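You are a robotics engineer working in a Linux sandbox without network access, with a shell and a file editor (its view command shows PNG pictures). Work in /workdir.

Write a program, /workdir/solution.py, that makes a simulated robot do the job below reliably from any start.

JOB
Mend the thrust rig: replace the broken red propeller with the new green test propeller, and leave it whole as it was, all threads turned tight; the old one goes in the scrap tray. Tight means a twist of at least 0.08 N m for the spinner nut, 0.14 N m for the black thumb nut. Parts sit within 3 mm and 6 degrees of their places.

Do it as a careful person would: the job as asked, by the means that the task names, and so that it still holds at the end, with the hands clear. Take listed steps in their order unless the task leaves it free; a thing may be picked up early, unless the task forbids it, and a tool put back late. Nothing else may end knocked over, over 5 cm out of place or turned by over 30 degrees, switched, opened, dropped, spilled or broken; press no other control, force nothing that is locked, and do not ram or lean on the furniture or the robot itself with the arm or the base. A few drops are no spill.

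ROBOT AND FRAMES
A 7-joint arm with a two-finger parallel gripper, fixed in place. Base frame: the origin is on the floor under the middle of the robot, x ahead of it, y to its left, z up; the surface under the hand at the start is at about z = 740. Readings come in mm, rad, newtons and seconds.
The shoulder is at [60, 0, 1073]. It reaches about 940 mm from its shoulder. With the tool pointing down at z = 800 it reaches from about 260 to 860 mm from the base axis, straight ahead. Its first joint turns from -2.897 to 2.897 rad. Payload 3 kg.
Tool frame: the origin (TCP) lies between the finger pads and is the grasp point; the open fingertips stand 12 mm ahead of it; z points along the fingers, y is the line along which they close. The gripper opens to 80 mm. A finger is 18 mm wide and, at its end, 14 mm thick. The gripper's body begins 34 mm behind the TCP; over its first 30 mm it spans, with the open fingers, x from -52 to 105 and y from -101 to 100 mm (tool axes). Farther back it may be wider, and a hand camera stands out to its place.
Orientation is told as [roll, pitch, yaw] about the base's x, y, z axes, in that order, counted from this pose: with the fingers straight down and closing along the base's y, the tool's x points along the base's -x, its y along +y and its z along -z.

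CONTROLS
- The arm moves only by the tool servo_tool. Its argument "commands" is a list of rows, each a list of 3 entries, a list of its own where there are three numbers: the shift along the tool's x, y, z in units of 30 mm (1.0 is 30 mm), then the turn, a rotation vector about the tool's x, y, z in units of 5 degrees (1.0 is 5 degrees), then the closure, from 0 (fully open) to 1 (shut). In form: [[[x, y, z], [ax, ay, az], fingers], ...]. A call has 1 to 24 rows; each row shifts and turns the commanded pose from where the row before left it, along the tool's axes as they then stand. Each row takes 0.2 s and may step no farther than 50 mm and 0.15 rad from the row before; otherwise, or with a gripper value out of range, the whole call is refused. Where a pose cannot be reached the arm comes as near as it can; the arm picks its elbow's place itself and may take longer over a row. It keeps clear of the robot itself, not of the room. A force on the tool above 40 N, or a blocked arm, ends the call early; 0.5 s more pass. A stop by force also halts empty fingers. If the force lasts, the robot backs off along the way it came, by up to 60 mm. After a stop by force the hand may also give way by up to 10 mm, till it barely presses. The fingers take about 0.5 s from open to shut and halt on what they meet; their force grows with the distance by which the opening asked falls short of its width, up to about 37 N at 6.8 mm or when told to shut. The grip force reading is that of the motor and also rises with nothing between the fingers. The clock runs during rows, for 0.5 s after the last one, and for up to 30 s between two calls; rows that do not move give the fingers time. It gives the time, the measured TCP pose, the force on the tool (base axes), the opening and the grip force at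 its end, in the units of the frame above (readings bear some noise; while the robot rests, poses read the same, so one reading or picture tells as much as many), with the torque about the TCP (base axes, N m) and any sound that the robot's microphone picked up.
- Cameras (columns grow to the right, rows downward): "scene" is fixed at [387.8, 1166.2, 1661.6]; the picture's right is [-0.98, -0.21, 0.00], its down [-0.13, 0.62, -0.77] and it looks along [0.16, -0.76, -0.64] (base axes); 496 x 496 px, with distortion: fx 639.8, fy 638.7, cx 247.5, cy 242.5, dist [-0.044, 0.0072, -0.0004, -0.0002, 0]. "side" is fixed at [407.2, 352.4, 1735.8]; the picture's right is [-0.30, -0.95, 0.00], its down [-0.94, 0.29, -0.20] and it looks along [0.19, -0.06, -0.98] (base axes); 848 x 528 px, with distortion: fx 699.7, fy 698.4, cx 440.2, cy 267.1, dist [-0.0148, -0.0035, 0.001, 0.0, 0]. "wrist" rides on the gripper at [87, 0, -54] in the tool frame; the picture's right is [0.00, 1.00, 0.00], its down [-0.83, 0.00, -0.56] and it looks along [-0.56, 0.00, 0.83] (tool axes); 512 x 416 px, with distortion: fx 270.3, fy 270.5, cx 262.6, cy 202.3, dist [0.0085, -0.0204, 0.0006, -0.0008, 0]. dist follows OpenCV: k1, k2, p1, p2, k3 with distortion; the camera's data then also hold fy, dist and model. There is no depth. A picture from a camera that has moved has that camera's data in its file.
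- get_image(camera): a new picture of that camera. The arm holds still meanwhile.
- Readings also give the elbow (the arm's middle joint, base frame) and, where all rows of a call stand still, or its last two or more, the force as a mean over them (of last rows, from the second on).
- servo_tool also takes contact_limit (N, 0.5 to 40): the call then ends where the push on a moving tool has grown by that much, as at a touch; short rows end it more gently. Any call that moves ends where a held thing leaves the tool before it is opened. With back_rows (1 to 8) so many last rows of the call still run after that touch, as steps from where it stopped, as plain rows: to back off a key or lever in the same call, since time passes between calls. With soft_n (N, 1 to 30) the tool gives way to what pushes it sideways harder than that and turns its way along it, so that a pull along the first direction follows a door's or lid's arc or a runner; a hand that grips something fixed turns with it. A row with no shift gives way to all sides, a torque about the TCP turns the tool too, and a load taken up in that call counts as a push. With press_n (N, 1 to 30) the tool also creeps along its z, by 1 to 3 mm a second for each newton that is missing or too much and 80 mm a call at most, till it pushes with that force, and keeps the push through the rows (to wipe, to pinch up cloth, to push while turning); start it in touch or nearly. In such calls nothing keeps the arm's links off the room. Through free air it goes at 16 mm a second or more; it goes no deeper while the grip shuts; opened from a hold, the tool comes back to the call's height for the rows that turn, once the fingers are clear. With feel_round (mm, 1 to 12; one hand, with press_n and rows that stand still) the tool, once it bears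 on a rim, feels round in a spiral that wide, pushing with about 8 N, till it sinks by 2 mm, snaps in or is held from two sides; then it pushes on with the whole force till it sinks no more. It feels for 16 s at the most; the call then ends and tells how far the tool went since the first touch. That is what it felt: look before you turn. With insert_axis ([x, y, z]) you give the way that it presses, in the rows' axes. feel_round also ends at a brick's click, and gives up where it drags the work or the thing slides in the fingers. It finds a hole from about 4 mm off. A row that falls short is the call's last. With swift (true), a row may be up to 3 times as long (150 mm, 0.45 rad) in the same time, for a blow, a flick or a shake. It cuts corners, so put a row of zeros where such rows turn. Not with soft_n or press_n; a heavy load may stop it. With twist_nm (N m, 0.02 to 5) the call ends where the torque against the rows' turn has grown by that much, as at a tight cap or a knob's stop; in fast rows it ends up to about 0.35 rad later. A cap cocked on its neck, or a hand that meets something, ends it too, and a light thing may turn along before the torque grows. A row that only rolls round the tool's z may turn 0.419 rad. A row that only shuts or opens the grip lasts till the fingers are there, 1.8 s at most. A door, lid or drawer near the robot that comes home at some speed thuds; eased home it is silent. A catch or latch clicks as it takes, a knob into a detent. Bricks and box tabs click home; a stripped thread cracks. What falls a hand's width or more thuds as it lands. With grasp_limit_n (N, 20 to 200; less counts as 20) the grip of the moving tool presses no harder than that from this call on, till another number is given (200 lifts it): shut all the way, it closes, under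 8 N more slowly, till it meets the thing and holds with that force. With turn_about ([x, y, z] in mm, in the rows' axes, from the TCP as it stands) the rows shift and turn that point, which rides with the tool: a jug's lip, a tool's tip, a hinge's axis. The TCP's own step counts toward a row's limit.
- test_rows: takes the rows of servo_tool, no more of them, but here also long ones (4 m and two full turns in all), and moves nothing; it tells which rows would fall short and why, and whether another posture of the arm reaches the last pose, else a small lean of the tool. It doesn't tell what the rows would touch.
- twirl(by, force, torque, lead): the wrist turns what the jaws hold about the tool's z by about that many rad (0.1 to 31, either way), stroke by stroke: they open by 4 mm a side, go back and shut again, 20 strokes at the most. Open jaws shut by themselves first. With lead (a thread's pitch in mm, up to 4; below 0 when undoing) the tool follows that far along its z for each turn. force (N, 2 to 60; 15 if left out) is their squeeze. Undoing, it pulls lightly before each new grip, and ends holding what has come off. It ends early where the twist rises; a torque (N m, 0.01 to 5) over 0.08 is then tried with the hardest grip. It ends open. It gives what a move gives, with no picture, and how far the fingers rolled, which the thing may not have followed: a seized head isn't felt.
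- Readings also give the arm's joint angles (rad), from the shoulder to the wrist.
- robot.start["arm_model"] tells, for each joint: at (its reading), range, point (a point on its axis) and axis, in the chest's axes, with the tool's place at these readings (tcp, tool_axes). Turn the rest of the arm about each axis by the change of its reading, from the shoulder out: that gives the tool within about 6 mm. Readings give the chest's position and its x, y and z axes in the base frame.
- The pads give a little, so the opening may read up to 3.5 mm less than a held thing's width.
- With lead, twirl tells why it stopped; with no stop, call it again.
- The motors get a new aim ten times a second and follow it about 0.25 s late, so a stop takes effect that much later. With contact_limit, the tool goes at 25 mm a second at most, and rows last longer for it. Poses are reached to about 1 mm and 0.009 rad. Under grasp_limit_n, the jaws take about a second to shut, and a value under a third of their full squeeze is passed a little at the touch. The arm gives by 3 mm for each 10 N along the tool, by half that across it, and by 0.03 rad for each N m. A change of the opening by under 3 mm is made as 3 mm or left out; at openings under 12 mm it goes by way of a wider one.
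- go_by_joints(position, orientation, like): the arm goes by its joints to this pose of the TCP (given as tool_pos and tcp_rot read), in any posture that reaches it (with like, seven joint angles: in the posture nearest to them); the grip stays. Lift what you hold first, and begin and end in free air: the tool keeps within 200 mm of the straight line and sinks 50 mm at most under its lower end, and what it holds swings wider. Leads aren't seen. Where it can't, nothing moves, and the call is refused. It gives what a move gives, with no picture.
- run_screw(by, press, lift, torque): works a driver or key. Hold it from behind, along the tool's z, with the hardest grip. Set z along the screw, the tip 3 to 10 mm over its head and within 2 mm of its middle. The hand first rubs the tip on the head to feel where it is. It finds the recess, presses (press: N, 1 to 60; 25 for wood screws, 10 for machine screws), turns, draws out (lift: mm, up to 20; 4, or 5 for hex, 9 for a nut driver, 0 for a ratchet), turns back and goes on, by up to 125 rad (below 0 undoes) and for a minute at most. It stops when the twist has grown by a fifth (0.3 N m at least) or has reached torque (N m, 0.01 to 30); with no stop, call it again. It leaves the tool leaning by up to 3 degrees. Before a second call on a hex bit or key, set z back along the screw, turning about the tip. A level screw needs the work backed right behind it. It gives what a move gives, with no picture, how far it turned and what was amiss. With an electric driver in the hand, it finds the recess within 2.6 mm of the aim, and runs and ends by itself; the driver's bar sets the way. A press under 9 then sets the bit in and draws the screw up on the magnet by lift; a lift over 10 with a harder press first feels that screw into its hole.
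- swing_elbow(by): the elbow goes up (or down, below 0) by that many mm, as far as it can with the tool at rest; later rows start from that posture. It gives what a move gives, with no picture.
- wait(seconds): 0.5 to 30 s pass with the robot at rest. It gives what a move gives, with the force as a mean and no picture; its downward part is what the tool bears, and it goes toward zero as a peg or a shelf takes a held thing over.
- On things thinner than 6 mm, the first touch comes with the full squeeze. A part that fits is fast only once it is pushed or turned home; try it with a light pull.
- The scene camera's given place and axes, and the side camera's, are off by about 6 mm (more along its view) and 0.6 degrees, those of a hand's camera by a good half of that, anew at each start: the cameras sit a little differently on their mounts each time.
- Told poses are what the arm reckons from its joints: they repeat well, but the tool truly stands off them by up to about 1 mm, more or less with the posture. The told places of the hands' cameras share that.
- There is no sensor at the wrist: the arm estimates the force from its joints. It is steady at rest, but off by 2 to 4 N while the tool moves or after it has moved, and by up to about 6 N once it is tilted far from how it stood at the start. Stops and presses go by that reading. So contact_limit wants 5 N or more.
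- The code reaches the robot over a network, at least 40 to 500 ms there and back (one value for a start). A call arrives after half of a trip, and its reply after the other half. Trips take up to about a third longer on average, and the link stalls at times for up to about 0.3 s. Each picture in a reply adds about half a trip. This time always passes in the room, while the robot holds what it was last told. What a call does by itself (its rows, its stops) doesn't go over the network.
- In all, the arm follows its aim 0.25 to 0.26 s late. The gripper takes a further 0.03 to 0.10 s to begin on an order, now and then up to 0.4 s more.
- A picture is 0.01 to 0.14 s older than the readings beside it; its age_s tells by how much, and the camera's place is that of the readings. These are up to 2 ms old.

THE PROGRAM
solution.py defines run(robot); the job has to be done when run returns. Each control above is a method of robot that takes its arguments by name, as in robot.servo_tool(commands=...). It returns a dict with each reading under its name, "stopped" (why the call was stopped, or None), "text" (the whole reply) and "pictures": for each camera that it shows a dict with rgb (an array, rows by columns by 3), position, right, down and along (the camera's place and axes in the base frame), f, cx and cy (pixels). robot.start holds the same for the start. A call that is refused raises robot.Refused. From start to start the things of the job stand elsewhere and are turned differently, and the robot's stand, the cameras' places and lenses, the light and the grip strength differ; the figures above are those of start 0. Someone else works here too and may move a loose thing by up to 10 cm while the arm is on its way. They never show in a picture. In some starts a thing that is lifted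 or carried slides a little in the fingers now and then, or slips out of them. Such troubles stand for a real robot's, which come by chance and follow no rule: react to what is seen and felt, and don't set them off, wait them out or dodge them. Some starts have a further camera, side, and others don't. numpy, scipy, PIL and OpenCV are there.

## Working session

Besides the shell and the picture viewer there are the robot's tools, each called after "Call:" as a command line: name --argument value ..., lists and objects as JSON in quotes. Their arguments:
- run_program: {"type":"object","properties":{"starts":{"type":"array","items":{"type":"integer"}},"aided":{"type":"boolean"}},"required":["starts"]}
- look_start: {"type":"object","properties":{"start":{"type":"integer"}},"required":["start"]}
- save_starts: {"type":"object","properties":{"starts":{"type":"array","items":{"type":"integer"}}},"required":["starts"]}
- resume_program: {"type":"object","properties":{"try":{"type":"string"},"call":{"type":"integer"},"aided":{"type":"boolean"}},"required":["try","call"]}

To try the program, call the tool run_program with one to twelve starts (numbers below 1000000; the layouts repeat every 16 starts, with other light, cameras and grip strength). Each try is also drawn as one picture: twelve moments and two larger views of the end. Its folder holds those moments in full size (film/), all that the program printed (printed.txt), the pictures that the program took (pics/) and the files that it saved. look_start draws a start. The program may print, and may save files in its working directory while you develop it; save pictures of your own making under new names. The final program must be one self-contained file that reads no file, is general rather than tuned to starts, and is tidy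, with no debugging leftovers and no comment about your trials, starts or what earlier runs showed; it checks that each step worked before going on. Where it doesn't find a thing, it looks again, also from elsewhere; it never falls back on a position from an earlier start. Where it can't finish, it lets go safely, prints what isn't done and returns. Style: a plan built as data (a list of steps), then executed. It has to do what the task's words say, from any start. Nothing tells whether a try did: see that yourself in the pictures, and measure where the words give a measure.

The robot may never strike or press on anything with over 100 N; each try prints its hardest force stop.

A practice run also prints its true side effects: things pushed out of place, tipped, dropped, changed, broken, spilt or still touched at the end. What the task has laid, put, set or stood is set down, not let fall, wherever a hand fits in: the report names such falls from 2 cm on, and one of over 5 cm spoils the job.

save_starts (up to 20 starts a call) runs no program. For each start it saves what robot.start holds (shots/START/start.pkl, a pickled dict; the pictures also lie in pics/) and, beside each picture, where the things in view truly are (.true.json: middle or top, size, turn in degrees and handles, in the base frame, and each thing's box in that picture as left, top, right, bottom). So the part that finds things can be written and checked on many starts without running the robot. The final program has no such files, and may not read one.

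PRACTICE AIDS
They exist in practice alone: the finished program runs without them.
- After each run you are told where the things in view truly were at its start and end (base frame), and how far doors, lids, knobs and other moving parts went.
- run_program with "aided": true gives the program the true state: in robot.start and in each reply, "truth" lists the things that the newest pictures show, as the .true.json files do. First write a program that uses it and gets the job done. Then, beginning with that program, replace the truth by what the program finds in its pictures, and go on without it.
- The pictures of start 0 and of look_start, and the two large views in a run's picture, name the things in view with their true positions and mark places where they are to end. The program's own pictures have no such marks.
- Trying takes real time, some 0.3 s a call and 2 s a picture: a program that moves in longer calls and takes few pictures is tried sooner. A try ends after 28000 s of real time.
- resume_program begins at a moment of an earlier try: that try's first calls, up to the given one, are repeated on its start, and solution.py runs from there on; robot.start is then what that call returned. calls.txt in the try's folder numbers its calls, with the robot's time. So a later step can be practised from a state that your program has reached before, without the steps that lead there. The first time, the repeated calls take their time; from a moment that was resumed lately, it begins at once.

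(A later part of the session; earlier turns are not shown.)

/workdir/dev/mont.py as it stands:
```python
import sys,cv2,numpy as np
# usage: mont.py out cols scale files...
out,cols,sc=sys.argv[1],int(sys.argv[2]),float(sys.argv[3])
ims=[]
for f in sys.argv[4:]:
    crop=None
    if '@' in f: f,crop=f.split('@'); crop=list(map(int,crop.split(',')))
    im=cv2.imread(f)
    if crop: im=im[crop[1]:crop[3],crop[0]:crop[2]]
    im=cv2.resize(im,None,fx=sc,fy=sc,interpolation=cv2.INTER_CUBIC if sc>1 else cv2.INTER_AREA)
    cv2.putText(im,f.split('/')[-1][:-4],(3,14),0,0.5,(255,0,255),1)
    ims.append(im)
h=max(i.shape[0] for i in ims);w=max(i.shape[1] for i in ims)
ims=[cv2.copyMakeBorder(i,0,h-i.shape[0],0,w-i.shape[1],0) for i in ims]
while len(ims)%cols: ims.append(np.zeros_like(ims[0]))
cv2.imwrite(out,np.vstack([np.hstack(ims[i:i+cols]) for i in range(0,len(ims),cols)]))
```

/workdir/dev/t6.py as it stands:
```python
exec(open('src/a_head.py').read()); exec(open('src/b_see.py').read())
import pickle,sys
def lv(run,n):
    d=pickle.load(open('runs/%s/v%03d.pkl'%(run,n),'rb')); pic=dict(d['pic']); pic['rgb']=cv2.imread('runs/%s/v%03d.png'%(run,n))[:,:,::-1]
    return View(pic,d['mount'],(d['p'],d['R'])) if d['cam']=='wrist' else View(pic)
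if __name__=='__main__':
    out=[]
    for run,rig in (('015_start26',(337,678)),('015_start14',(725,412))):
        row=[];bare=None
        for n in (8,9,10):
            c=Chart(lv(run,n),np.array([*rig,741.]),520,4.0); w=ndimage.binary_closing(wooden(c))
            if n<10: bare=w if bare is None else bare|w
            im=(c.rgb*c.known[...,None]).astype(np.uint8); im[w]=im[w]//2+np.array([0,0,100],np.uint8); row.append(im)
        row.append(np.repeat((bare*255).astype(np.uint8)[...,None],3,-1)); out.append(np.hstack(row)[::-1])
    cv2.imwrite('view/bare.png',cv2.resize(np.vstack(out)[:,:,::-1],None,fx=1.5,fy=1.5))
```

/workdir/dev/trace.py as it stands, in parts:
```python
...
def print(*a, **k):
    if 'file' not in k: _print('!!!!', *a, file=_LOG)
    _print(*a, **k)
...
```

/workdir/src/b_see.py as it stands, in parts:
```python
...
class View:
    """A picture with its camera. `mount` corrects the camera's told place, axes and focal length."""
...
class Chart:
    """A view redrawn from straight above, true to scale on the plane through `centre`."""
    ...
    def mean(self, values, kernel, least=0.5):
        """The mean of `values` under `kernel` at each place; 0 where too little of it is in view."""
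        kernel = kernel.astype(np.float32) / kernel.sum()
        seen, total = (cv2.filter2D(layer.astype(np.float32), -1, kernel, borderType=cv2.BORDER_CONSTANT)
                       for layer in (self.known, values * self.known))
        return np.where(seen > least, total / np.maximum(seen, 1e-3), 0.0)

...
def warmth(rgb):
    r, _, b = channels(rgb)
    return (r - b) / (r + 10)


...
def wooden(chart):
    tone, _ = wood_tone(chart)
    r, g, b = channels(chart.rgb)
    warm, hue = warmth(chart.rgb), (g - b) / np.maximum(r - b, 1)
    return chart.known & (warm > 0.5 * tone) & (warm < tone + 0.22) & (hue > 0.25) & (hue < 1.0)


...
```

Call:
run_program --starts '[101,102,103,104,105,106,107,108,109,110,111,112]'

```text
start 101: the program ran to its end; ended at 1240 s after 609 calls; force stops 0; side effects: none; picture: runs/035_start101/film.png
truly, at the start (base frame, mm): green test propeller middle [651.0, 120.0, 762.0], turned -92.0 degrees; propeller guard middle [725.0, 412.0, 850.0], turned -90.0 degrees; spinner nut middle [725.0, 412.0, 826.0], turned -90.0 degrees; black thumb nut middle [725.0, 330.0, 850.0], turned -90.0 degrees; black thumb nut middle [725.0, 494.0, 850.0], turned -90.0 degrees; broken red propeller middle [734.0, 418.0, 811.0], turned -145.0 degrees; scrap tray top [790.0, 90.0, 744.0], turned -90.0 degrees; propeller peg middle [651.0, 120.0, 753.0], turned -92.0 degrees
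truly, at the end (base frame, mm): green test propeller middle [725.0, 412.0, 811.0], turned -145.0 degrees; propeller guard middle [725.0, 411.0, 850.0], turned -90.0 degrees; spinner nut middle [725.0, 412.0, 826.0], turned -135.0 degrees; black thumb nut middle [725.0, 330.0, 850.0], turned -135.0 degrees; black thumb nut middle [725.0, 494.0, 850.0], turned -10.0 degrees; broken red propeller middle [779.0, 78.0, 748.0], turned 87.0 degrees; scrap tray top [790.0, 90.0, 744.0], turned -90.0 degrees; propeller peg middle [651.0, 120.0, 753.0], turned -92.0 degrees
The rig is mended.

start 102: the program ran to its end; ended at 1265 s after 623 calls; force stops 0; side effects: none; picture: runs/035_start102/film.png
truly, at the start (base frame, mm): green test propeller middle [661.0, 73.0, 762.0], turned -91.0 degrees; propeller guard middle [725.0, 412.0, 850.0], turned -90.0 degrees; spinner nut middle [725.0, 412.0, 826.0], turned -90.0 degrees; black thumb nut middle [725.0, 330.0, 850.0], turned -90.0 degrees; black thumb nut middle [725.0, 494.0, 850.0], turned -90.0 degrees; broken red propeller middle [734.0, 418.0, 811.0], turned -145.0 degrees; scrap tray top [790.0, 90.0, 744.0], turned -90.0 degrees
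truly, at the end (base frame, mm): green test propeller middle [726.0, 412.0, 811.0], turned -144.0 degrees; propeller guard middle [726.0, 412.0, 850.0], turned -90.0 degrees; spinner nut middle [725.0, 412.0, 826.0], turned -132.0 degrees; black thumb nut middle [725.0, 330.0, 850.0], turned -132.0 degrees; black thumb nut middle [725.0, 494.0, 850.0], turned -11.0 degrees; broken red propeller middle [780.0, 101.0, 748.0], turned -93.0 degrees; scrap tray top [790.0, 90.0, 744.0], turned -90.0 degrees; propeller peg middle [661.0, 73.0, 753.0], turned -91.0 degrees
take off the near thumb nut: stopped in row 18: the held thing left the tool; the commanded pose is now the measured one
The rig is mended.

start 103: the program ran to its end; ended at 1194 s after 589 calls; force stops 0; side effects: none; picture: runs/035_start103/film.png
truly, at the start (base frame, mm): green test propeller middle [595.0, 191.0, 762.0], turned -122.0 degrees; propeller guard middle [675.0, 462.0, 850.0], turned -90.0 degrees; spinner nut middle [675.0, 462.0, 826.0], turned -90.0 degrees; black thumb nut middle [675.0, 380.0, 850.0], turned -90.0 degrees; black thumb nut middle [675.0, 544.0, 850.0], turned -90.0 degrees; broken red propeller middle [684.0, 468.0, 811.0], turned -145.0 degrees; scrap tray top [729.0, 216.0, 744.0], turned -102.0 degrees; propeller peg middle [595.0, 191.0, 753.0], turned -122.0 degrees
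truly, at the end (base frame, mm): green test propeller middle [675.0, 462.0, 811.0], turned -144.0 degrees; propeller guard middle [675.0, 462.0, 850.0], turned -90.0 degrees; spinner nut middle [675.0, 462.0, 826.0], turned -119.0 degrees; black thumb nut middle [675.0, 380.0, 850.0], turned 155.0 degrees; black thumb nut middle [675.0, 544.0, 850.0], turned -76.0 degrees; broken red propeller middle [721.0, 232.0, 748.0], turned -100.0 degrees; scrap tray top [729.0, 216.0, 744.0], turned -102.0 degrees; propeller peg middle [595.0, 191.0, 753.0], turned -122.0 degrees; scrap tray middle [729.0, 216.0, 755.0], turned -102.0 degrees
The rig is mended.

start 104: the program ran to its end; ended at 1126 s after 589 calls; force stops 0; side effects: none; picture: runs/035_start104/film.png
truly, at the start (base frame, mm): green test propeller middle [593.0, 330.0, 762.0], turned -79.0 degrees; propeller guard middle [433.0, 592.0, 850.0], turned -45.0 degrees; spinner nut middle [433.0, 592.0, 826.0], turned -45.0 degrees; black thumb nut middle [491.0, 534.0, 850.0], turned -45.0 degrees; black thumb nut middle [375.0, 650.0, 850.0], turned -45.0 degrees; broken red propeller middle [435.0, 603.0, 811.0], turned -100.0 degrees; scrap tray top [707.0, 410.0, 744.0], turned -45.0 degrees; timer battery middle [219.0, 700.0, 751.0], turned -37.0 degrees
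truly, at the end (base frame, mm): green test propeller middle [434.0, 592.0, 811.0], turned -100.0 degrees; propeller guard middle [433.0, 592.0, 850.0], turned -45.0 degrees; spinner nut middle [433.0, 592.0, 826.0], turned -95.0 degrees; black thumb nut middle [491.0, 534.0, 850.0], turned -174.0 degrees; black thumb nut middle [375.0, 650.0, 850.0], turned -147.0 degrees; broken red propeller middle [692.0, 411.0, 748.0], turned -45.0 degrees; scrap tray top [707.0, 410.0, 744.0], turned -45.0 degrees; propeller peg middle [593.0, 330.0, 753.0], turned -79.0 degrees; timer battery middle [219.0, 700.0, 751.0], turned -37.0 degrees
The rig is mended.

start 105: the program ran to its end; ended at 1419 s after 599 calls; force stops 0; side effects: none; picture: runs/035_start105/film.png
truly, at the start (base frame, mm): green test propeller middle [499.0, 103.0, 762.0], turned -96.0 degrees; propeller guard middle [625.0, 362.0, 850.0], turned -90.0 degrees; spinner nut middle [625.0, 362.0, 826.0], turned -90.0 degrees; black thumb nut middle [625.0, 280.0, 850.0], turned -90.0 degrees; black thumb nut middle [625.0, 444.0, 850.0], turned -90.0 degrees; broken red propeller middle [634.0, 368.0, 811.0], turned -145.0 degrees; scrap tray top [690.0, 40.0, 744.0], turned -90.0 degrees; propeller peg middle [499.0, 103.0, 753.0], turned -96.0 degrees; scrap tray middle [690.0, 40.0, 755.0], turned -90.0 degrees
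truly, at the end (base frame, mm): green test propeller middle [625.0, 362.0, 811.0], turned -144.0 degrees; propeller guard middle [625.0, 362.0, 850.0], turned -90.0 degrees; spinner nut middle [625.0, 362.0, 826.0], turned -126.0 degrees; black thumb nut middle [625.0, 280.0, 850.0], turned 148.0 degrees; black thumb nut middle [625.0, 444.0, 850.0], turned -173.0 degrees; broken red propeller middle [681.0, 29.0, 748.0], turned 88.0 degrees; scrap tray top [690.0, 40.0, 744.0], turned -90.0 degrees; propeller peg middle [499.0, 103.0, 753.0], turned -96.0 degrees; scrap tray middle [690.0, 40.0, 755.0], turned -90.0 degrees
The rig is mended.

start 106: the program ran to its end; ended at 1609 s after 770 calls; force stops 0; side effects: none; picture: runs/035_start106/film.png
truly, at the start (base frame, mm): green test propeller middle [334.0, 398.0, 762.0], turned -70.0 degrees; propeller guard middle [292.0, 663.0, 850.0], turned -45.0 degrees; spinner nut middle [292.0, 663.0, 826.0], turned -45.0 degrees; black thumb nut middle [350.0, 605.0, 850.0], turned -45.0 degrees; black thumb nut middle [234.0, 721.0, 850.0], turned -45.0 degrees; broken red propeller middle [294.0, 674.0, 811.0], turned -100.0 degrees; scrap tray top [566.0, 481.0, 744.0], turned -45.0 degrees
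truly, at the end (base frame, mm): green test propeller middle [292.0, 663.0, 811.0], turned -99.0 degrees; propeller guard middle [292.0, 662.0, 850.0], turned -45.0 degrees; spinner nut middle [292.0, 663.0, 826.0], turned -97.0 degrees; black thumb nut middle [350.0, 605.0, 850.0], turned -47.0 degrees; black thumb nut middle [234.0, 721.0, 850.0], turned -117.0 degrees; broken red propeller middle [568.0, 467.0, 748.0], turned 136.0 degrees; scrap tray top [566.0, 481.0, 744.0], turned -45.0 degrees; propeller peg middle [334.0, 398.0, 753.0], turned -70.0 degrees
take off the near thumb nut: stopped in row 12: the held thing left the tool; the commanded pose is now the measured one
take off the spinner nut: stopped in row 7: the held thing left the tool; the commanded pose is now the measured one
screw the near thumb nut on tight: the near thumb nut sank too far onto its stud, and has been turned over
The rig is mended.

start 107: the program ran to its end; ended at 1186 s after 589 calls; force stops 0; side effects: none; picture: runs/035_start107/film.png
truly, at the start (base frame, mm): green test propeller middle [522.0, 187.0, 762.0], turned -116.0 degrees; propeller guard middle [625.0, 412.0, 850.0], turned -90.0 degrees; spinner nut middle [625.0, 412.0, 826.0], turned -90.0 degrees; black thumb nut middle [625.0, 330.0, 850.0], turned -90.0 degrees; black thumb nut middle [625.0, 494.0, 850.0], turned -90.0 degrees; broken red propeller middle [634.0, 418.0, 811.0], turned -145.0 degrees; scrap tray top [690.0, 90.0, 744.0], turned -90.0 degrees
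truly, at the end (base frame, mm): green test propeller middle [625.0, 412.0, 811.0], turned -144.0 degrees; propeller guard middle [625.0, 411.0, 850.0], turned -90.0 degrees; spinner nut middle [625.0, 412.0, 826.0], turned -129.0 degrees; black thumb nut middle [625.0, 330.0, 850.0], turned 171.0 degrees; black thumb nut middle [625.0, 494.0, 850.0], turned -168.0 degrees; broken red propeller middle [681.0, 79.0, 748.0], turned 91.0 degrees; scrap tray top [690.0, 90.0, 744.0], turned -90.0 degrees; propeller peg middle [522.0, 187.0, 753.0], turned -116.0 degrees; scrap tray middle [690.0, 90.0, 755.0], turned -90.0 degrees
The rig is mended.

start 108: the program ran to its end; ended at 905 s after 388 calls; force stops 0; side effects: none; picture: runs/035_start108/film.png
truly, at the start (base frame, mm): green test propeller middle [573.0, 35.0, 762.0], turned -60.0 degrees; propeller guard middle [675.0, 362.0, 850.0], turned -90.0 degrees; spinner nut middle [675.0, 362.0, 826.0], turned -90.0 degrees; black thumb nut middle [675.0, 280.0, 850.0], turned -90.0 degrees; black thumb nut middle [675.0, 444.0, 850.0], turned -90.0 degrees; broken red propeller middle [684.0, 368.0, 811.0], turned -145.0 degrees; scrap tray top [740.0, 40.0, 744.0], turned -90.0 degrees; propeller peg middle [573.0, 35.0, 753.0], turned -60.0 degrees; scrap tray middle [740.0, 40.0, 755.0], turned -90.0 degrees
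truly, at the end (base frame, mm): green test propeller middle [573.0, 35.0, 762.0], turned -60.0 degrees; propeller guard middle [463.0, 533.0, 751.0], turned -90.0 degrees; spinner nut middle [455.0, 267.0, 750.0], turned 160.0 degrees; black thumb nut middle [608.0, 158.0, 746.0], turned 179.0 degrees; black thumb nut middle [525.0, 206.0, 746.0], turned 178.0 degrees; broken red propeller middle [416.0, 150.0, 744.0], turned -111.0 degrees; scrap tray top [740.0, 40.0, 744.0], turned -90.0 degrees; propeller peg middle [573.0, 35.0, 753.0], turned -60.0 degrees; scrap tray middle [740.0, 40.0, 755.0], turned -90.0 degrees
put the red propeller in the scrap tray: the tray is no longer under the hand
put the red propeller in the scrap tray: the scrap tray is not to be seen
put the red propeller in the scrap tray: the tray is no longer under the hand
put the red propeller in the scrap tray: the tray is no longer under the hand
put the red propeller in the scrap tray: the tray is no longer under the hand
put the red propeller in the scrap tray: the tray is no longer under the hand
put the red propeller in the scrap tray: the tray is no longer under the hand
put the red propeller in the scrap tray: the tray is no longer under the hand
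Stopped at "put the red propeller in the scrap tray": GiveUp('8 tries failed').
Not done: put the red propeller in the scrap tray; put the green propeller on the shaft; look over the rig with its new propeller; screw the spinner nut on tight; put the guard on its posts; look over the rig with its guard; screw the near thumb nut on tight; screw the far thumb nut on tight; check the guard; take the hand clear.

start 109: the program ran to its end; ended at 1373 s after 595 calls; force stops 0; side effects: none; picture: runs/035_start109/film.png
truly, at the start (base frame, mm): green test propeller middle [513.0, 225.0, 762.0], turned -74.0 degrees; propeller guard middle [675.0, 412.0, 850.0], turned -90.0 degrees; spinner nut middle [675.0, 412.0, 826.0], turned -90.0 degrees; black thumb nut middle [675.0, 330.0, 850.0], turned -90.0 degrees; black thumb nut middle [675.0, 494.0, 850.0], turned -90.0 degrees; broken red propeller middle [684.0, 418.0, 811.0], turned -145.0 degrees; scrap tray top [740.0, 90.0, 744.0], turned -90.0 degrees
truly, at the end (base frame, mm): green test propeller middle [675.0, 412.0, 811.0], turned -144.0 degrees; propeller guard middle [675.0, 411.0, 850.0], turned -90.0 degrees; spinner nut middle [675.0, 412.0, 826.0], turned 168.0 degrees; black thumb nut middle [675.0, 330.0, 850.0], turned 177.0 degrees; black thumb nut middle [675.0, 494.0, 850.0], turned -127.0 degrees; broken red propeller middle [733.0, 100.0, 748.0], turned -100.0 degrees; scrap tray top [740.0, 90.0, 744.0], turned -90.0 degrees; propeller peg middle [513.0, 225.0, 753.0], turned -74.0 degrees; scrap tray middle [740.0, 90.0, 755.0], turned -90.0 degrees
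The rig is mended.

start 110: the program ran to its end; ended at 1161 s after 606 calls; force stops 0; side effects: none; picture: runs/035_start110/film.png
truly, at the start (base frame, mm): green test propeller middle [627.0, 193.0, 762.0], turned -84.0 degrees; propeller guard middle [725.0, 412.0, 850.0], turned -90.0 degrees; spinner nut middle [725.0, 412.0, 826.0], turned -90.0 degrees; black thumb nut middle [725.0, 330.0, 850.0], turned -90.0 degrees; black thumb nut middle [725.0, 494.0, 850.0], turned -90.0 degrees; broken red propeller middle [734.0, 418.0, 811.0], turned -145.0 degrees; scrap tray top [782.0, 176.0, 744.0], turned 98.0 degrees
truly, at the end (base frame, mm): green test propeller middle [724.0, 412.0, 811.0], turned -144.0 degrees; propeller guard middle [725.0, 412.0, 850.0], turned -90.0 degrees; spinner nut middle [725.0, 412.0, 826.0], turned -169.0 degrees; black thumb nut middle [725.0, 330.0, 850.0], turned 163.0 degrees; black thumb nut middle [725.0, 494.0, 850.0], turned -126.0 degrees; broken red propeller middle [771.0, 164.0, 748.0], turned 88.0 degrees; scrap tray top [782.0, 176.0, 744.0], turned 98.0 degrees; propeller peg middle [627.0, 193.0, 753.0], turned -84.0 degrees; scrap tray middle [782.0, 176.0, 755.0], turned 98.0 degrees
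screw the far thumb nut on tight: the jaws did not get the far thumb nut
The rig is mended.

start 111: the program ran to its end; ended at 1245 s after 616 calls; force stops 0; side effects: none; picture: runs/035_start111/film.png
truly, at the start (base frame, mm): green test propeller middle [500.0, 397.0, 762.0], turned -36.0 degrees; propeller guard middle [363.0, 663.0, 850.0], turned -45.0 degrees; spinner nut middle [363.0, 663.0, 826.0], turned -45.0 degrees; black thumb nut middle [421.0, 605.0, 850.0], turned -45.0 degrees; black thumb nut middle [305.0, 721.0, 850.0], turned -45.0 degrees; broken red propeller middle [365.0, 674.0, 811.0], turned -100.0 degrees; scrap tray top [636.0, 481.0, 744.0], turned -45.0 degrees; timer battery middle [148.0, 771.0, 751.0], turned -37.0 degrees; propeller peg middle [500.0, 397.0, 753.0], turned -36.0 degrees
truly, at the end (base frame, mm): green test propeller middle [363.0, 663.0, 811.0], turned -100.0 degrees; propeller guard middle [363.0, 662.0, 850.0], turned -45.0 degrees; spinner nut middle [363.0, 663.0, 826.0], turned -79.0 degrees; black thumb nut middle [421.0, 605.0, 850.0], turned -172.0 degrees; black thumb nut middle [305.0, 721.0, 850.0], turned -103.0 degrees; broken red propeller middle [639.0, 467.0, 748.0], turned 137.0 degrees; scrap tray top [637.0, 481.0, 744.0], turned -45.0 degrees; propeller peg middle [500.0, 397.0, 753.0], turned -36.0 degrees
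put the green propeller on the shaft: stopped in row 24: the held thing left the tool; the commanded pose is now the measured one
The rig is mended.

start 112: the program ran to its end; ended at 1386 s after 641 calls; force stops 0; side effects: none; picture: runs/035_start112/film.png
truly, at the start (base frame, mm): green test propeller middle [540.0, 96.0, 762.0], turned -78.0 degrees; propeller guard middle [625.0, 412.0, 850.0], turned -90.0 degrees; spinner nut middle [625.0, 412.0, 826.0], turned -90.0 degrees; black thumb nut middle [625.0, 330.0, 850.0], turned -90.0 degrees; black thumb nut middle [625.0, 494.0, 850.0], turned -90.0 degrees; broken red propeller middle [634.0, 418.0, 811.0], turned -145.0 degrees; scrap tray top [686.0, 221.0, 744.0], turned 92.0 degrees
truly, at the end (base frame, mm): green test propeller middle [626.0, 412.0, 811.0], turned -144.0 degrees; propeller guard middle [625.0, 412.0, 850.0], turned -90.0 degrees; spinner nut middle [625.0, 412.0, 826.0], turned -123.0 degrees; black thumb nut middle [625.0, 330.0, 850.0], turned 142.0 degrees; black thumb nut middle [625.0, 494.0, 850.0], turned -133.0 degrees; broken red propeller middle [677.0, 232.0, 748.0], turned -97.0 degrees; scrap tray top [686.0, 221.0, 744.0], turned 92.0 degrees; propeller peg middle [540.0, 96.0, 753.0], turned -78.0 degrees; scrap tray middle [686.0, 221.0, 755.0], turned 92.0 degrees
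screw the near thumb nut on tight: the jaws did not get the near thumb nut
The rig is mended.
```

```bash
cd /workdir; ls runs/035_start108/ runs/035_start108/pics | tail -80 | tr '\n' ' '; grep -n "get_image" runs/035_start108/calls.txt | tail -40 | cut -c1-120
```

```text
225_wrist.json 225_wrist.png 227_wrist.json 227_wrist.png 229_wrist.json 229_wrist.png 293_wrist.json 293_wrist.png 295_wrist.json 295_wrist.png 311_wrist.json 311_wrist.png 316_wrist.json 316_wrist.png 317_side.json 317_side.png 318_scene.json 318_scene.png 320_wrist.json 320_wrist.png 322_wrist.json 322_wrist.png 324_wrist.json 324_wrist.png 326_wrist.json 326_wrist.png 331_wrist.json 331_wrist.png 334_wrist.json 334_wrist.png 339_wrist.json 339_wrist.png 341_wrist.json 341_wrist.png 344_wrist.json 344_wrist.png 352_wrist.json 352_wrist.png 353_side.json 353_side.png 354_scene.json 354_scene.png 356_wrist.json 356_wrist.png 358_wrist.json 358_wrist.png 360_wrist.json 360_wrist.png 366_wrist.json 366_wrist.png 371_wrist.json 371_wrist.png 377_wrist.json 377_wrist.png 381_wrist.json 381_wrist.png 388_wrist.json 388_wrist.png 392_wrist.json 392_wrist.png 393_side.json 393_side.png 394_scene.json 394_scene.png 396_wrist.json 396_wrist.png 401_wrist.json 401_wrist.png 403_wrist.json 403_wrist.png 409_wrist.json 409_wrist.png 414_wrist.json 414_wrist.png 420_wrist.json 420_wrist.png 424_wrist.json 424_wrist.png 430_wrist.json 430_wrist.png 186:186 416.8 s get_image
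188:188 419.8 s get_image
190:190 423.0 s get_image
248:248 566.0 s get_image
250:250 570.5 s get_image
265:265 607.9 s get_image
269:269 617.5 s get_image
270:270 618.4 s get_image
271:271 622.5 s get_image
273:273 627.8 s get_image
275:275 632.6 s get_image
277:277 637.7 s get_image
279:279 641.7 s get_image
284:284 653.0 s get_image
286:286 658.0 s get_image
291:291 668.1 s get_image
293:293 673.4 s get_image
296:296 683.8 s get_image
303:303 700.7 s get_image
304:304 701.6 s get_image
305:305 704.8 s get_image
307:307 710.6 s get_image
309:309 715.3 s get_image
311:311 720.2 s get_image
317:317 736.4 s get_image
321:321 743.9 s get_image
327:327 760.0 s get_image
331:331 769.6 s get_image
337:337 785.4 s get_image
341:341 794.9 s get_image
342:342 795.9 s get_image
343:343 799.8 s get_image
345:345 804.7 s get_image
350:350 814.5 s get_image
352:352 819.7 s get_image
358:358 835.6 s get_image
362:362 842.9 s get_image
368:368 859.2 s get_image
372:372 866.4 s get_image
378:378 881.1 s get_image
```

View /workdir/runs/035_start108/film.png

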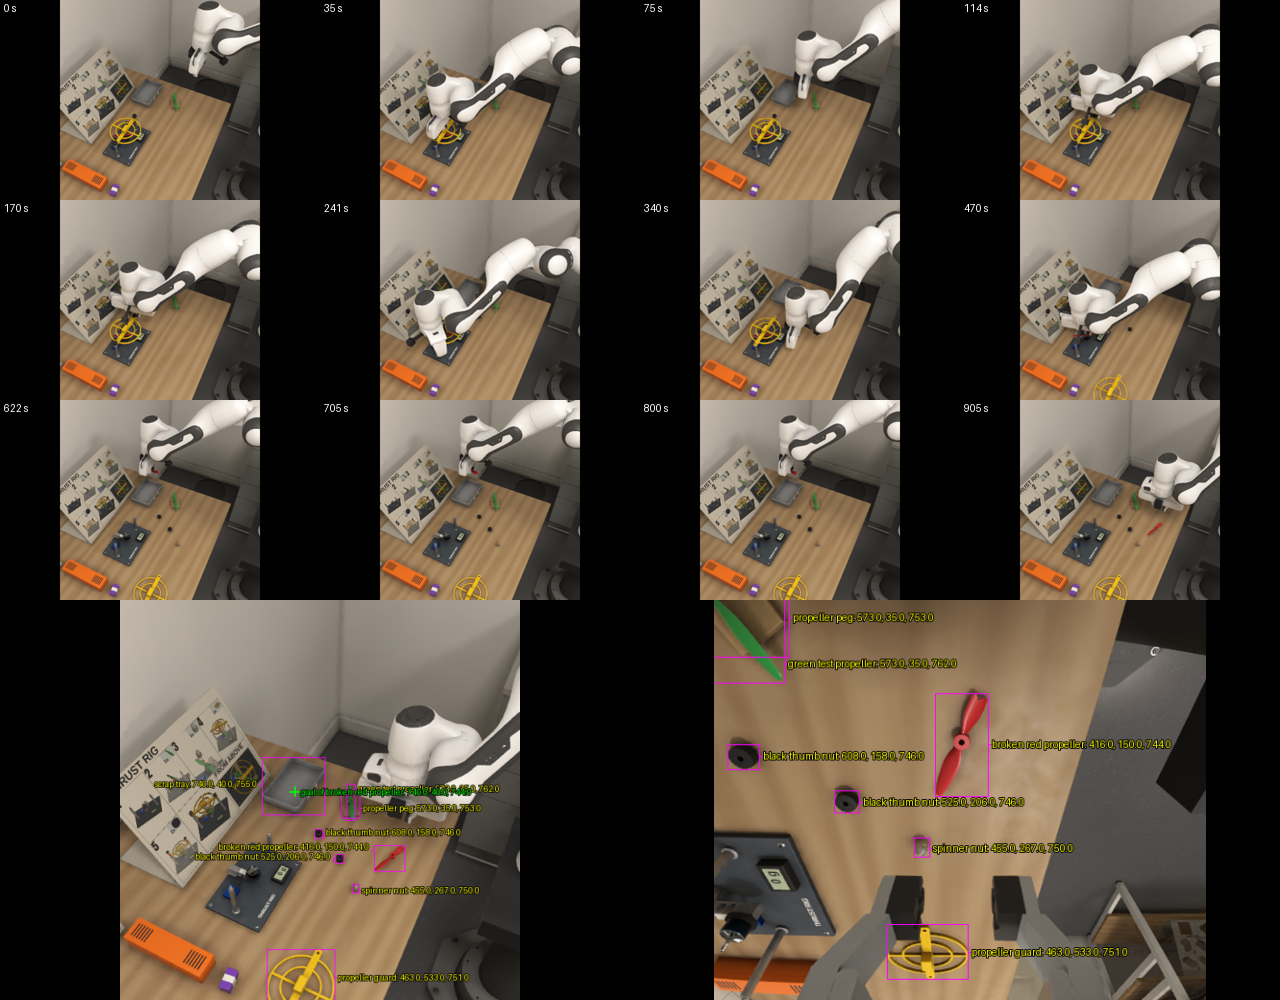

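```bash
cd /workdir; P=runs/035_start108/pics; python dev/mont.py view/m.png 3 0.9 $P/293_wrist.png $P/295_wrist.png $P/311_wrist.png $P/316_wrist.png $P/317_side.png $P/344_wrist.png; ls $P | head -30 | tr '\n' ' '; cat $P/311_wrist.json; ls dev
```

```text
000_scene.json 000_scene.png 000_side.json 000_side.png 000_wrist.json 000_wrist.png 002_side.json 002_side.png 005_wrist.json 005_wrist.png 007_wrist.json 007_wrist.png 010_wrist.json 010_wrist.png 012_wrist.json 012_wrist.png 015_wrist.json 015_wrist.png 017_wrist.json 017_wrist.png 034_wrist.json 034_wrist.png 037_wrist.json 037_wrist.png 038_side.json 038_side.png 041_wrist.json 041_wrist.png 042_side.json 042_side.png {"position": [729.6, -52.3, 811.7], "right": [-0.9994, 0.0345, -0.0003], "down": [0.0285, 0.8271, 0.5614], "along": [0.0196, 0.561, -0.8275], "f": 270.3, "cx": 262.6, "cy": 202.3, "fy": 270.5, "dist": [0.0085, -0.0204, 0.0006, -0.0008, 0], "model": "radial", "age_s": 0.087}around.sh
base.py
build.sh
drops.py
e1.py
e10.py
e2.py
e3.py
e4.py
e5.py
e6.py
e7.py
e8.py
e9.py
ed.py
lg.sh
lib.py
mk7.sh
mont.py
mounts.pkl
nutset.pkl
nutset.py
ops.py
rec.sh
seg.sh
slides.py
t1.py
t10.py
t11.py
t12.py
t13.py
t14.py
t15.py
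t16.py
t17.py
t2.py
t3.py
t4.py
t5.py
t6.py
t7.py
t8.py
t9.py
trace.py
v0.py
x1.py
x2.py
x3.py
x4.py
x5.py
x6.py
x7.py
x7.tpl
```

View /workdir/view/m.png

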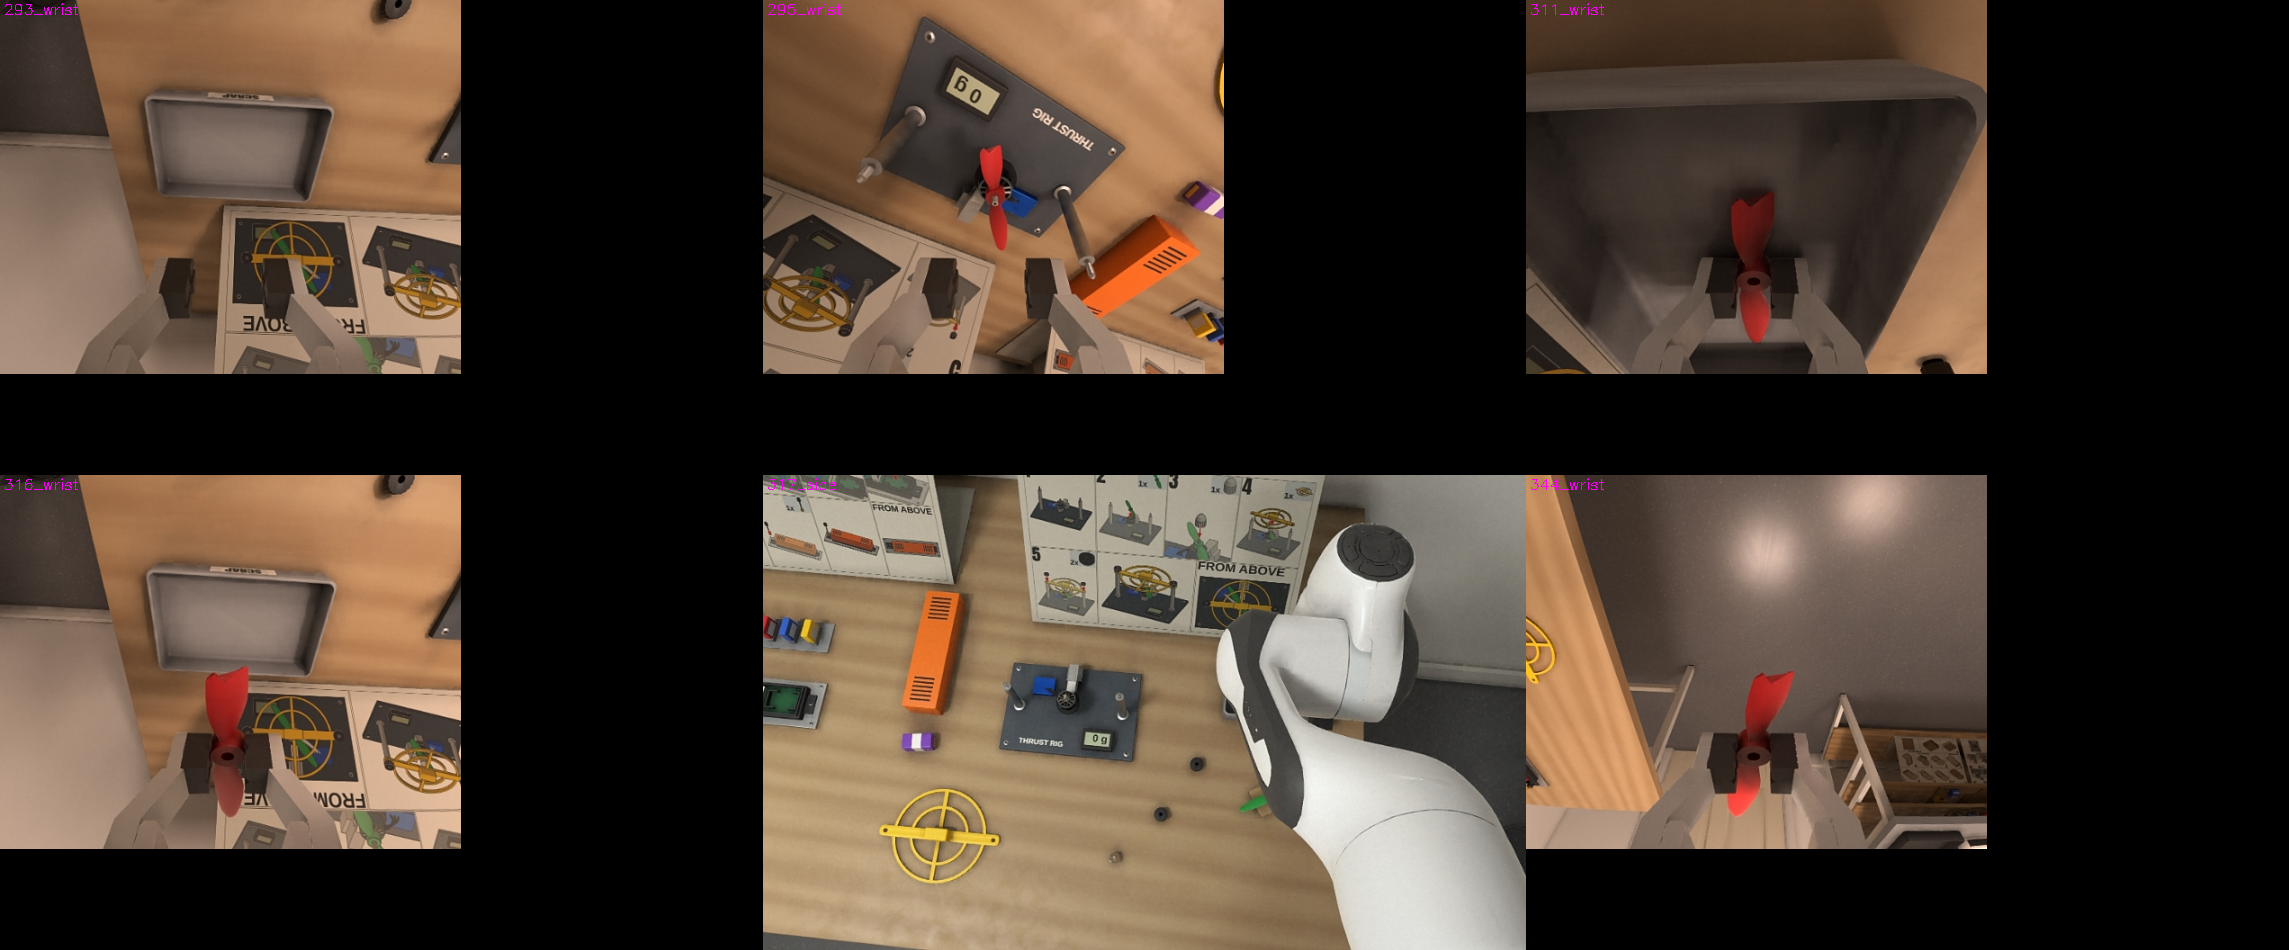

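Call:
save_starts --starts '[2000,2001,2002,2003,2004,2005,2006,2007,2008,2009,2010,2011,2012,2013,2014,2015,2016,2017,2018,2019]'

```text
shots/2000: start.pkl, pics/000_scene.true.json, pics/000_wrist.true.json, pics/000_side.true.json
shots/2001: start.pkl, pics/000_scene.true.json, pics/000_wrist.true.json, pics/000_side.true.json
shots/2002: start.pkl, pics/000_scene.true.json, pics/000_wrist.true.json, pics/000_side.true.json
shots/2003: start.pkl, pics/000_scene.true.json, pics/000_wrist.true.json, pics/000_side.true.json
shots/2004: start.pkl, pics/000_scene.true.json, pics/000_wrist.true.json, pics/000_side.true.json
shots/2005: start.pkl, pics/000_scene.true.json, pics/000_wrist.true.json, pics/000_side.true.json
shots/2006: start.pkl, pics/000_scene.true.json, pics/000_wrist.true.json, pics/000_side.true.json
shots/2007: start.pkl, pics/000_scene.true.json, pics/000_wrist.true.json, pics/000_side.true.json
shots/2008: start.pkl, pics/000_scene.true.json, pics/000_wrist.true.json, pics/000_side.true.json
shots/2009: start.pkl, pics/000_scene.true.json, pics/000_wrist.true.json, pics/000_side.true.json
shots/2010: start.pkl, pics/000_scene.true.json, pics/000_wrist.true.json, pics/000_side.true.json
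shots/2011: start.pkl, pics/000_scene.true.json, pics/000_wrist.true.json, pics/000_side.true.json
shots/2012: start.pkl, pics/000_scene.true.json, pics/000_wrist.true.json, pics/000_side.true.json
shots/2013: start.pkl, pics/000_scene.true.json, pics/000_wrist.true.json, pics/000_side.true.json
shots/2014: start.pkl, pics/000_scene.true.json, pics/000_wrist.true.json, pics/000_side.true.json
shots/2015: start.pkl, pics/000_scene.true.json, pics/000_wrist.true.json, pics/000_side.true.json
shots/2016: start.pkl, pics/000_scene.true.json, pics/000_wrist.true.json, pics/000_side.true.json
shots/2017: start.pkl, pics/000_scene.true.json, pics/000_wrist.true.json, pics/000_side.true.json
shots/2018: start.pkl, pics/000_scene.true.json, pics/000_wrist.true.json, pics/000_side.true.json
shots/2019: start.pkl, pics/000_scene.true.json, pics/000_wrist.true.json, pics/000_side.true.json
```

```bash
cd /workdir; ls shots | tr '\n' ' '; ls shots/2000 shots/2000/pics; cat dev/lib.py; ls runs | awk -F_ '{print $1}' | uniq -c | tail -12; df -h . | tail -1
```

```text
0 1 10 1001 11 12 123456 13 14 15 2 2000 20005 2001 2002 2003 2004 2005 2006 2007 2008 2009 2010 2011 2012 2013 2014 2015 2016 2017 2018 2019 250009 2502 3 4 400010 5 5003 54326 555555 6 654321 7 700 77777 8 800013 9 900014 9004 999999 shots/2000:
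pics
start.pkl

shots/2000/pics:
000_scene.json
000_scene.png
000_scene.true.json
000_side.json
000_side.png
000_side.true.json
000_wrist.json
000_wrist.png
000_wrist.true.json
exec(open('dev/t6.py').read().split("if __name__")[0])
import re,glob,os
np.set_printoptions(precision=2, suppress=True, linewidth=200)
def rig_of(run):
    L=open('runs/%s/log.txt'%run).read().split('\n')
    cal=[l for l in L if '= calibrate' in l][-1]
    m=re.search(r'place=\(\[([^\]]*)\]\), yaw=\(?([-\d.]+)',cal)
    return Sighting(np.array([float(x) for x in m.group(1).split(',')]),float(m.group(2)))
def truth(run,n): return pickle.load(open('runs/%s/v%03d.pkl'%(run,n),'rb'))['truth'] or []
     12 023
      3 024
      1 025
     12 026
     12 027
     12 028
     12 029
     12 030
     12 031
     12 032
     12 033
     12 035
/dev/vda        252G   14G   68G  17% /
```

```bash
cd /workdir; python - <<'E'
import glob,cv2,numpy as np
fs=sorted(glob.glob('shots/*/pics/000_wrist.png'))+sorted(glob.glob('runs/035*/pics/000_wrist.png'))
ims=[]
for f in fs:
    im=cv2.resize(cv2.imread(f),(230,187),interpolation=cv2.INTER_AREA)
    cv2.putText(im,f.split('/')[1][-6:],(3,14),0,0.5,(255,0,255),1)
    ims.append(im)
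while len(ims)%8: ims.append(ims[0]*0)
cv2.imwrite('view/m.png',np.vstack([np.hstack(ims[i:i+8]) for i in range(0,len(ims),8)]))
E
```

```text
(no output)
```

View /workdir/view/m.png

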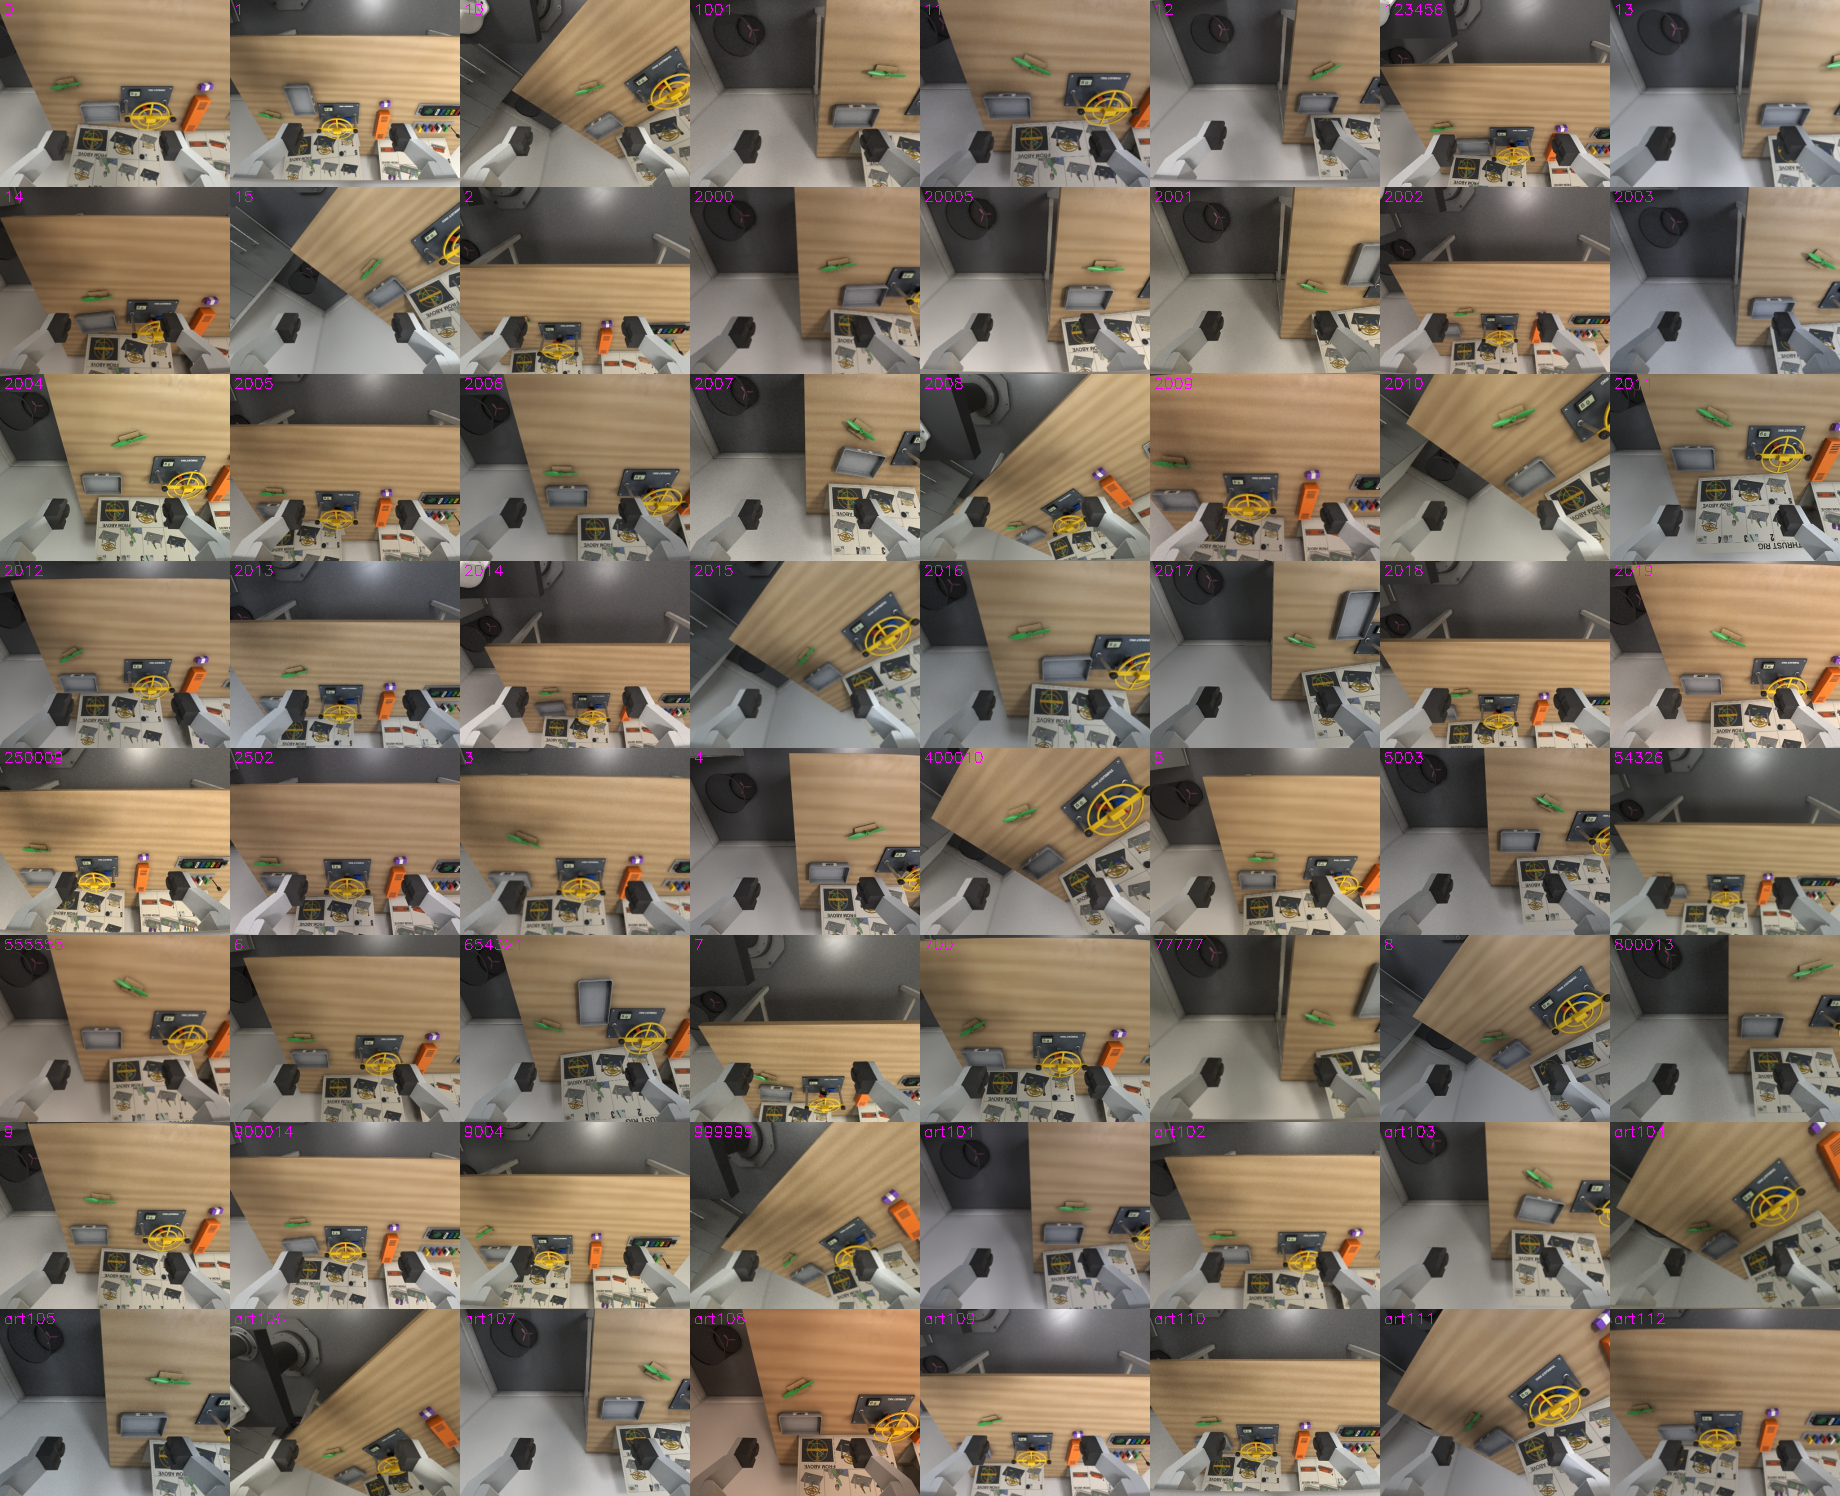

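```bash
cd /workdir; cat > dev/t18.py <<'E'
import glob,cv2,json,numpy as np,sys
exec(open('src/a_head.py').read()+open('src/b_see.py').read())
np.set_printoptions(precision=3,suppress=True,linewidth=200)
def load(f):
    p=json.load(open(f[:-4]+'.json')); p['rgb']=cv2.imread(f)[:,:,::-1]; return p
def chroma(c): return np.log(np.array([c[0]/c[1],c[2]/c[1]]))
def starts():
    d={}
    for f in sorted(glob.glob('runs/0[2-9]*/pics/000_wrist.png'))+sorted(glob.glob('shots/*/pics/000_wrist.png')):
        n=f.split('/')[1].split('start')[-1]; d[n]=f[:-len('000_wrist.png')]
    return d
def woodc(p):
    v=View(p); ch=Chart(v,np.array([520,330,740.]),200,4.0); w=wooden(ch)
    return np.median(ch.rgb[w],0) if w.sum()>300 else None
def cool(p,lo=3,hi=20):
    rgb=cv2.blur(p['rgb'].astype(np.float32),(5,5))[::3,::3].reshape(-1,3)
    rgb=rgb[(rgb.min(1)>45)&(rgb.max(1)<245)&(np.ptp(rgb,axis=1)<0.45*rgb.max(1))]
    w=warmth(rgb); a,b=np.percentile(w,[lo,hi]); return np.median(np.log(rgb[(w>=a)&(w<=b)]),0)
if __name__=='__main__':
    S=starts(); print(len(S))
    for cam in ('wrist','side','scene'):
        R=[]
        for n,d in S.items():
            p=load(d+'000_%s.png'%cam); w=woodc(p)
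            if w is None: continue
            row=[*chroma(w),w[1]]
            for lo,hi in ((3,20),(5,10),(10,30)): row+=list(chroma(np.exp(cool(p,lo,hi))))
            R.append(row)
        R=np.array(R); print(cam,len(R),'wood mean',R[:,:3].mean(0),'sd',R[:,:3].std(0),'min',R[:,:3].min(0),'max',R[:,:3].max(0))
        for k in range(3):
            c=R[:,3+2*k:5+2*k]; d=R[:,:2]-c
            print('   cool',k,'mean',c.mean(0),'wood-cool',d.mean(0),'sd',d.std(0),'maxdev',np.abs(d-d.mean(0)).max(0))
E
python dev/t18.py
```

```text
100
wrist 100 wood mean [  0.184  -0.301 133.026] sd [ 0.034  0.044 15.136] min [ 0.121 -0.402 91.782] max [  0.332  -0.191 171.031]
   cool 0 mean [ 0.006 -0.012] wood-cool [ 0.178 -0.29 ] sd [0.011 0.017] maxdev [0.038 0.035]
   cool 1 mean [ 0.001 -0.003] wood-cool [ 0.183 -0.298] sd [0.012 0.018] maxdev [0.037 0.043]
   cool 2 mean [ 0.012 -0.027] wood-cool [ 0.172 -0.274] sd [0.01  0.022] maxdev [0.032 0.04 ]
side 100 wood mean [  0.178  -0.284 137.156] sd [ 0.033  0.043 15.147] min [ 0.091 -0.379 78.775] max [  0.274  -0.165 168.591]
   cool 0 mean [ 0.007 -0.008] wood-cool [ 0.171 -0.276] sd [0.011 0.015] maxdev [0.031 0.045]
   cool 1 mean [ 0.005 -0.002] wood-cool [ 0.173 -0.281] sd [0.011 0.015] maxdev [0.03  0.045]
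   cool 2 mean [ 0.013 -0.025] wood-cool [ 0.165 -0.259] sd [0.011 0.019] maxdev [0.032 0.062]
scene 100 wood mean [  0.184  -0.307 134.68 ] sd [ 0.034  0.04  14.352] min [ 0.08  -0.382 91.185] max [  0.319  -0.203 200.986]
   cool 0 mean [ 0.008 -0.022] wood-cool [ 0.176 -0.285] sd [0.009 0.013] maxdev [0.026 0.043]
   cool 1 mean [ 0.003 -0.014] wood-cool [ 0.182 -0.293] sd [0.013 0.016] maxdev [0.076 0.058]
   cool 2 mean [ 0.016 -0.032] wood-cool [ 0.169 -0.275] sd [0.008 0.014] maxdev [0.032 0.081]
```

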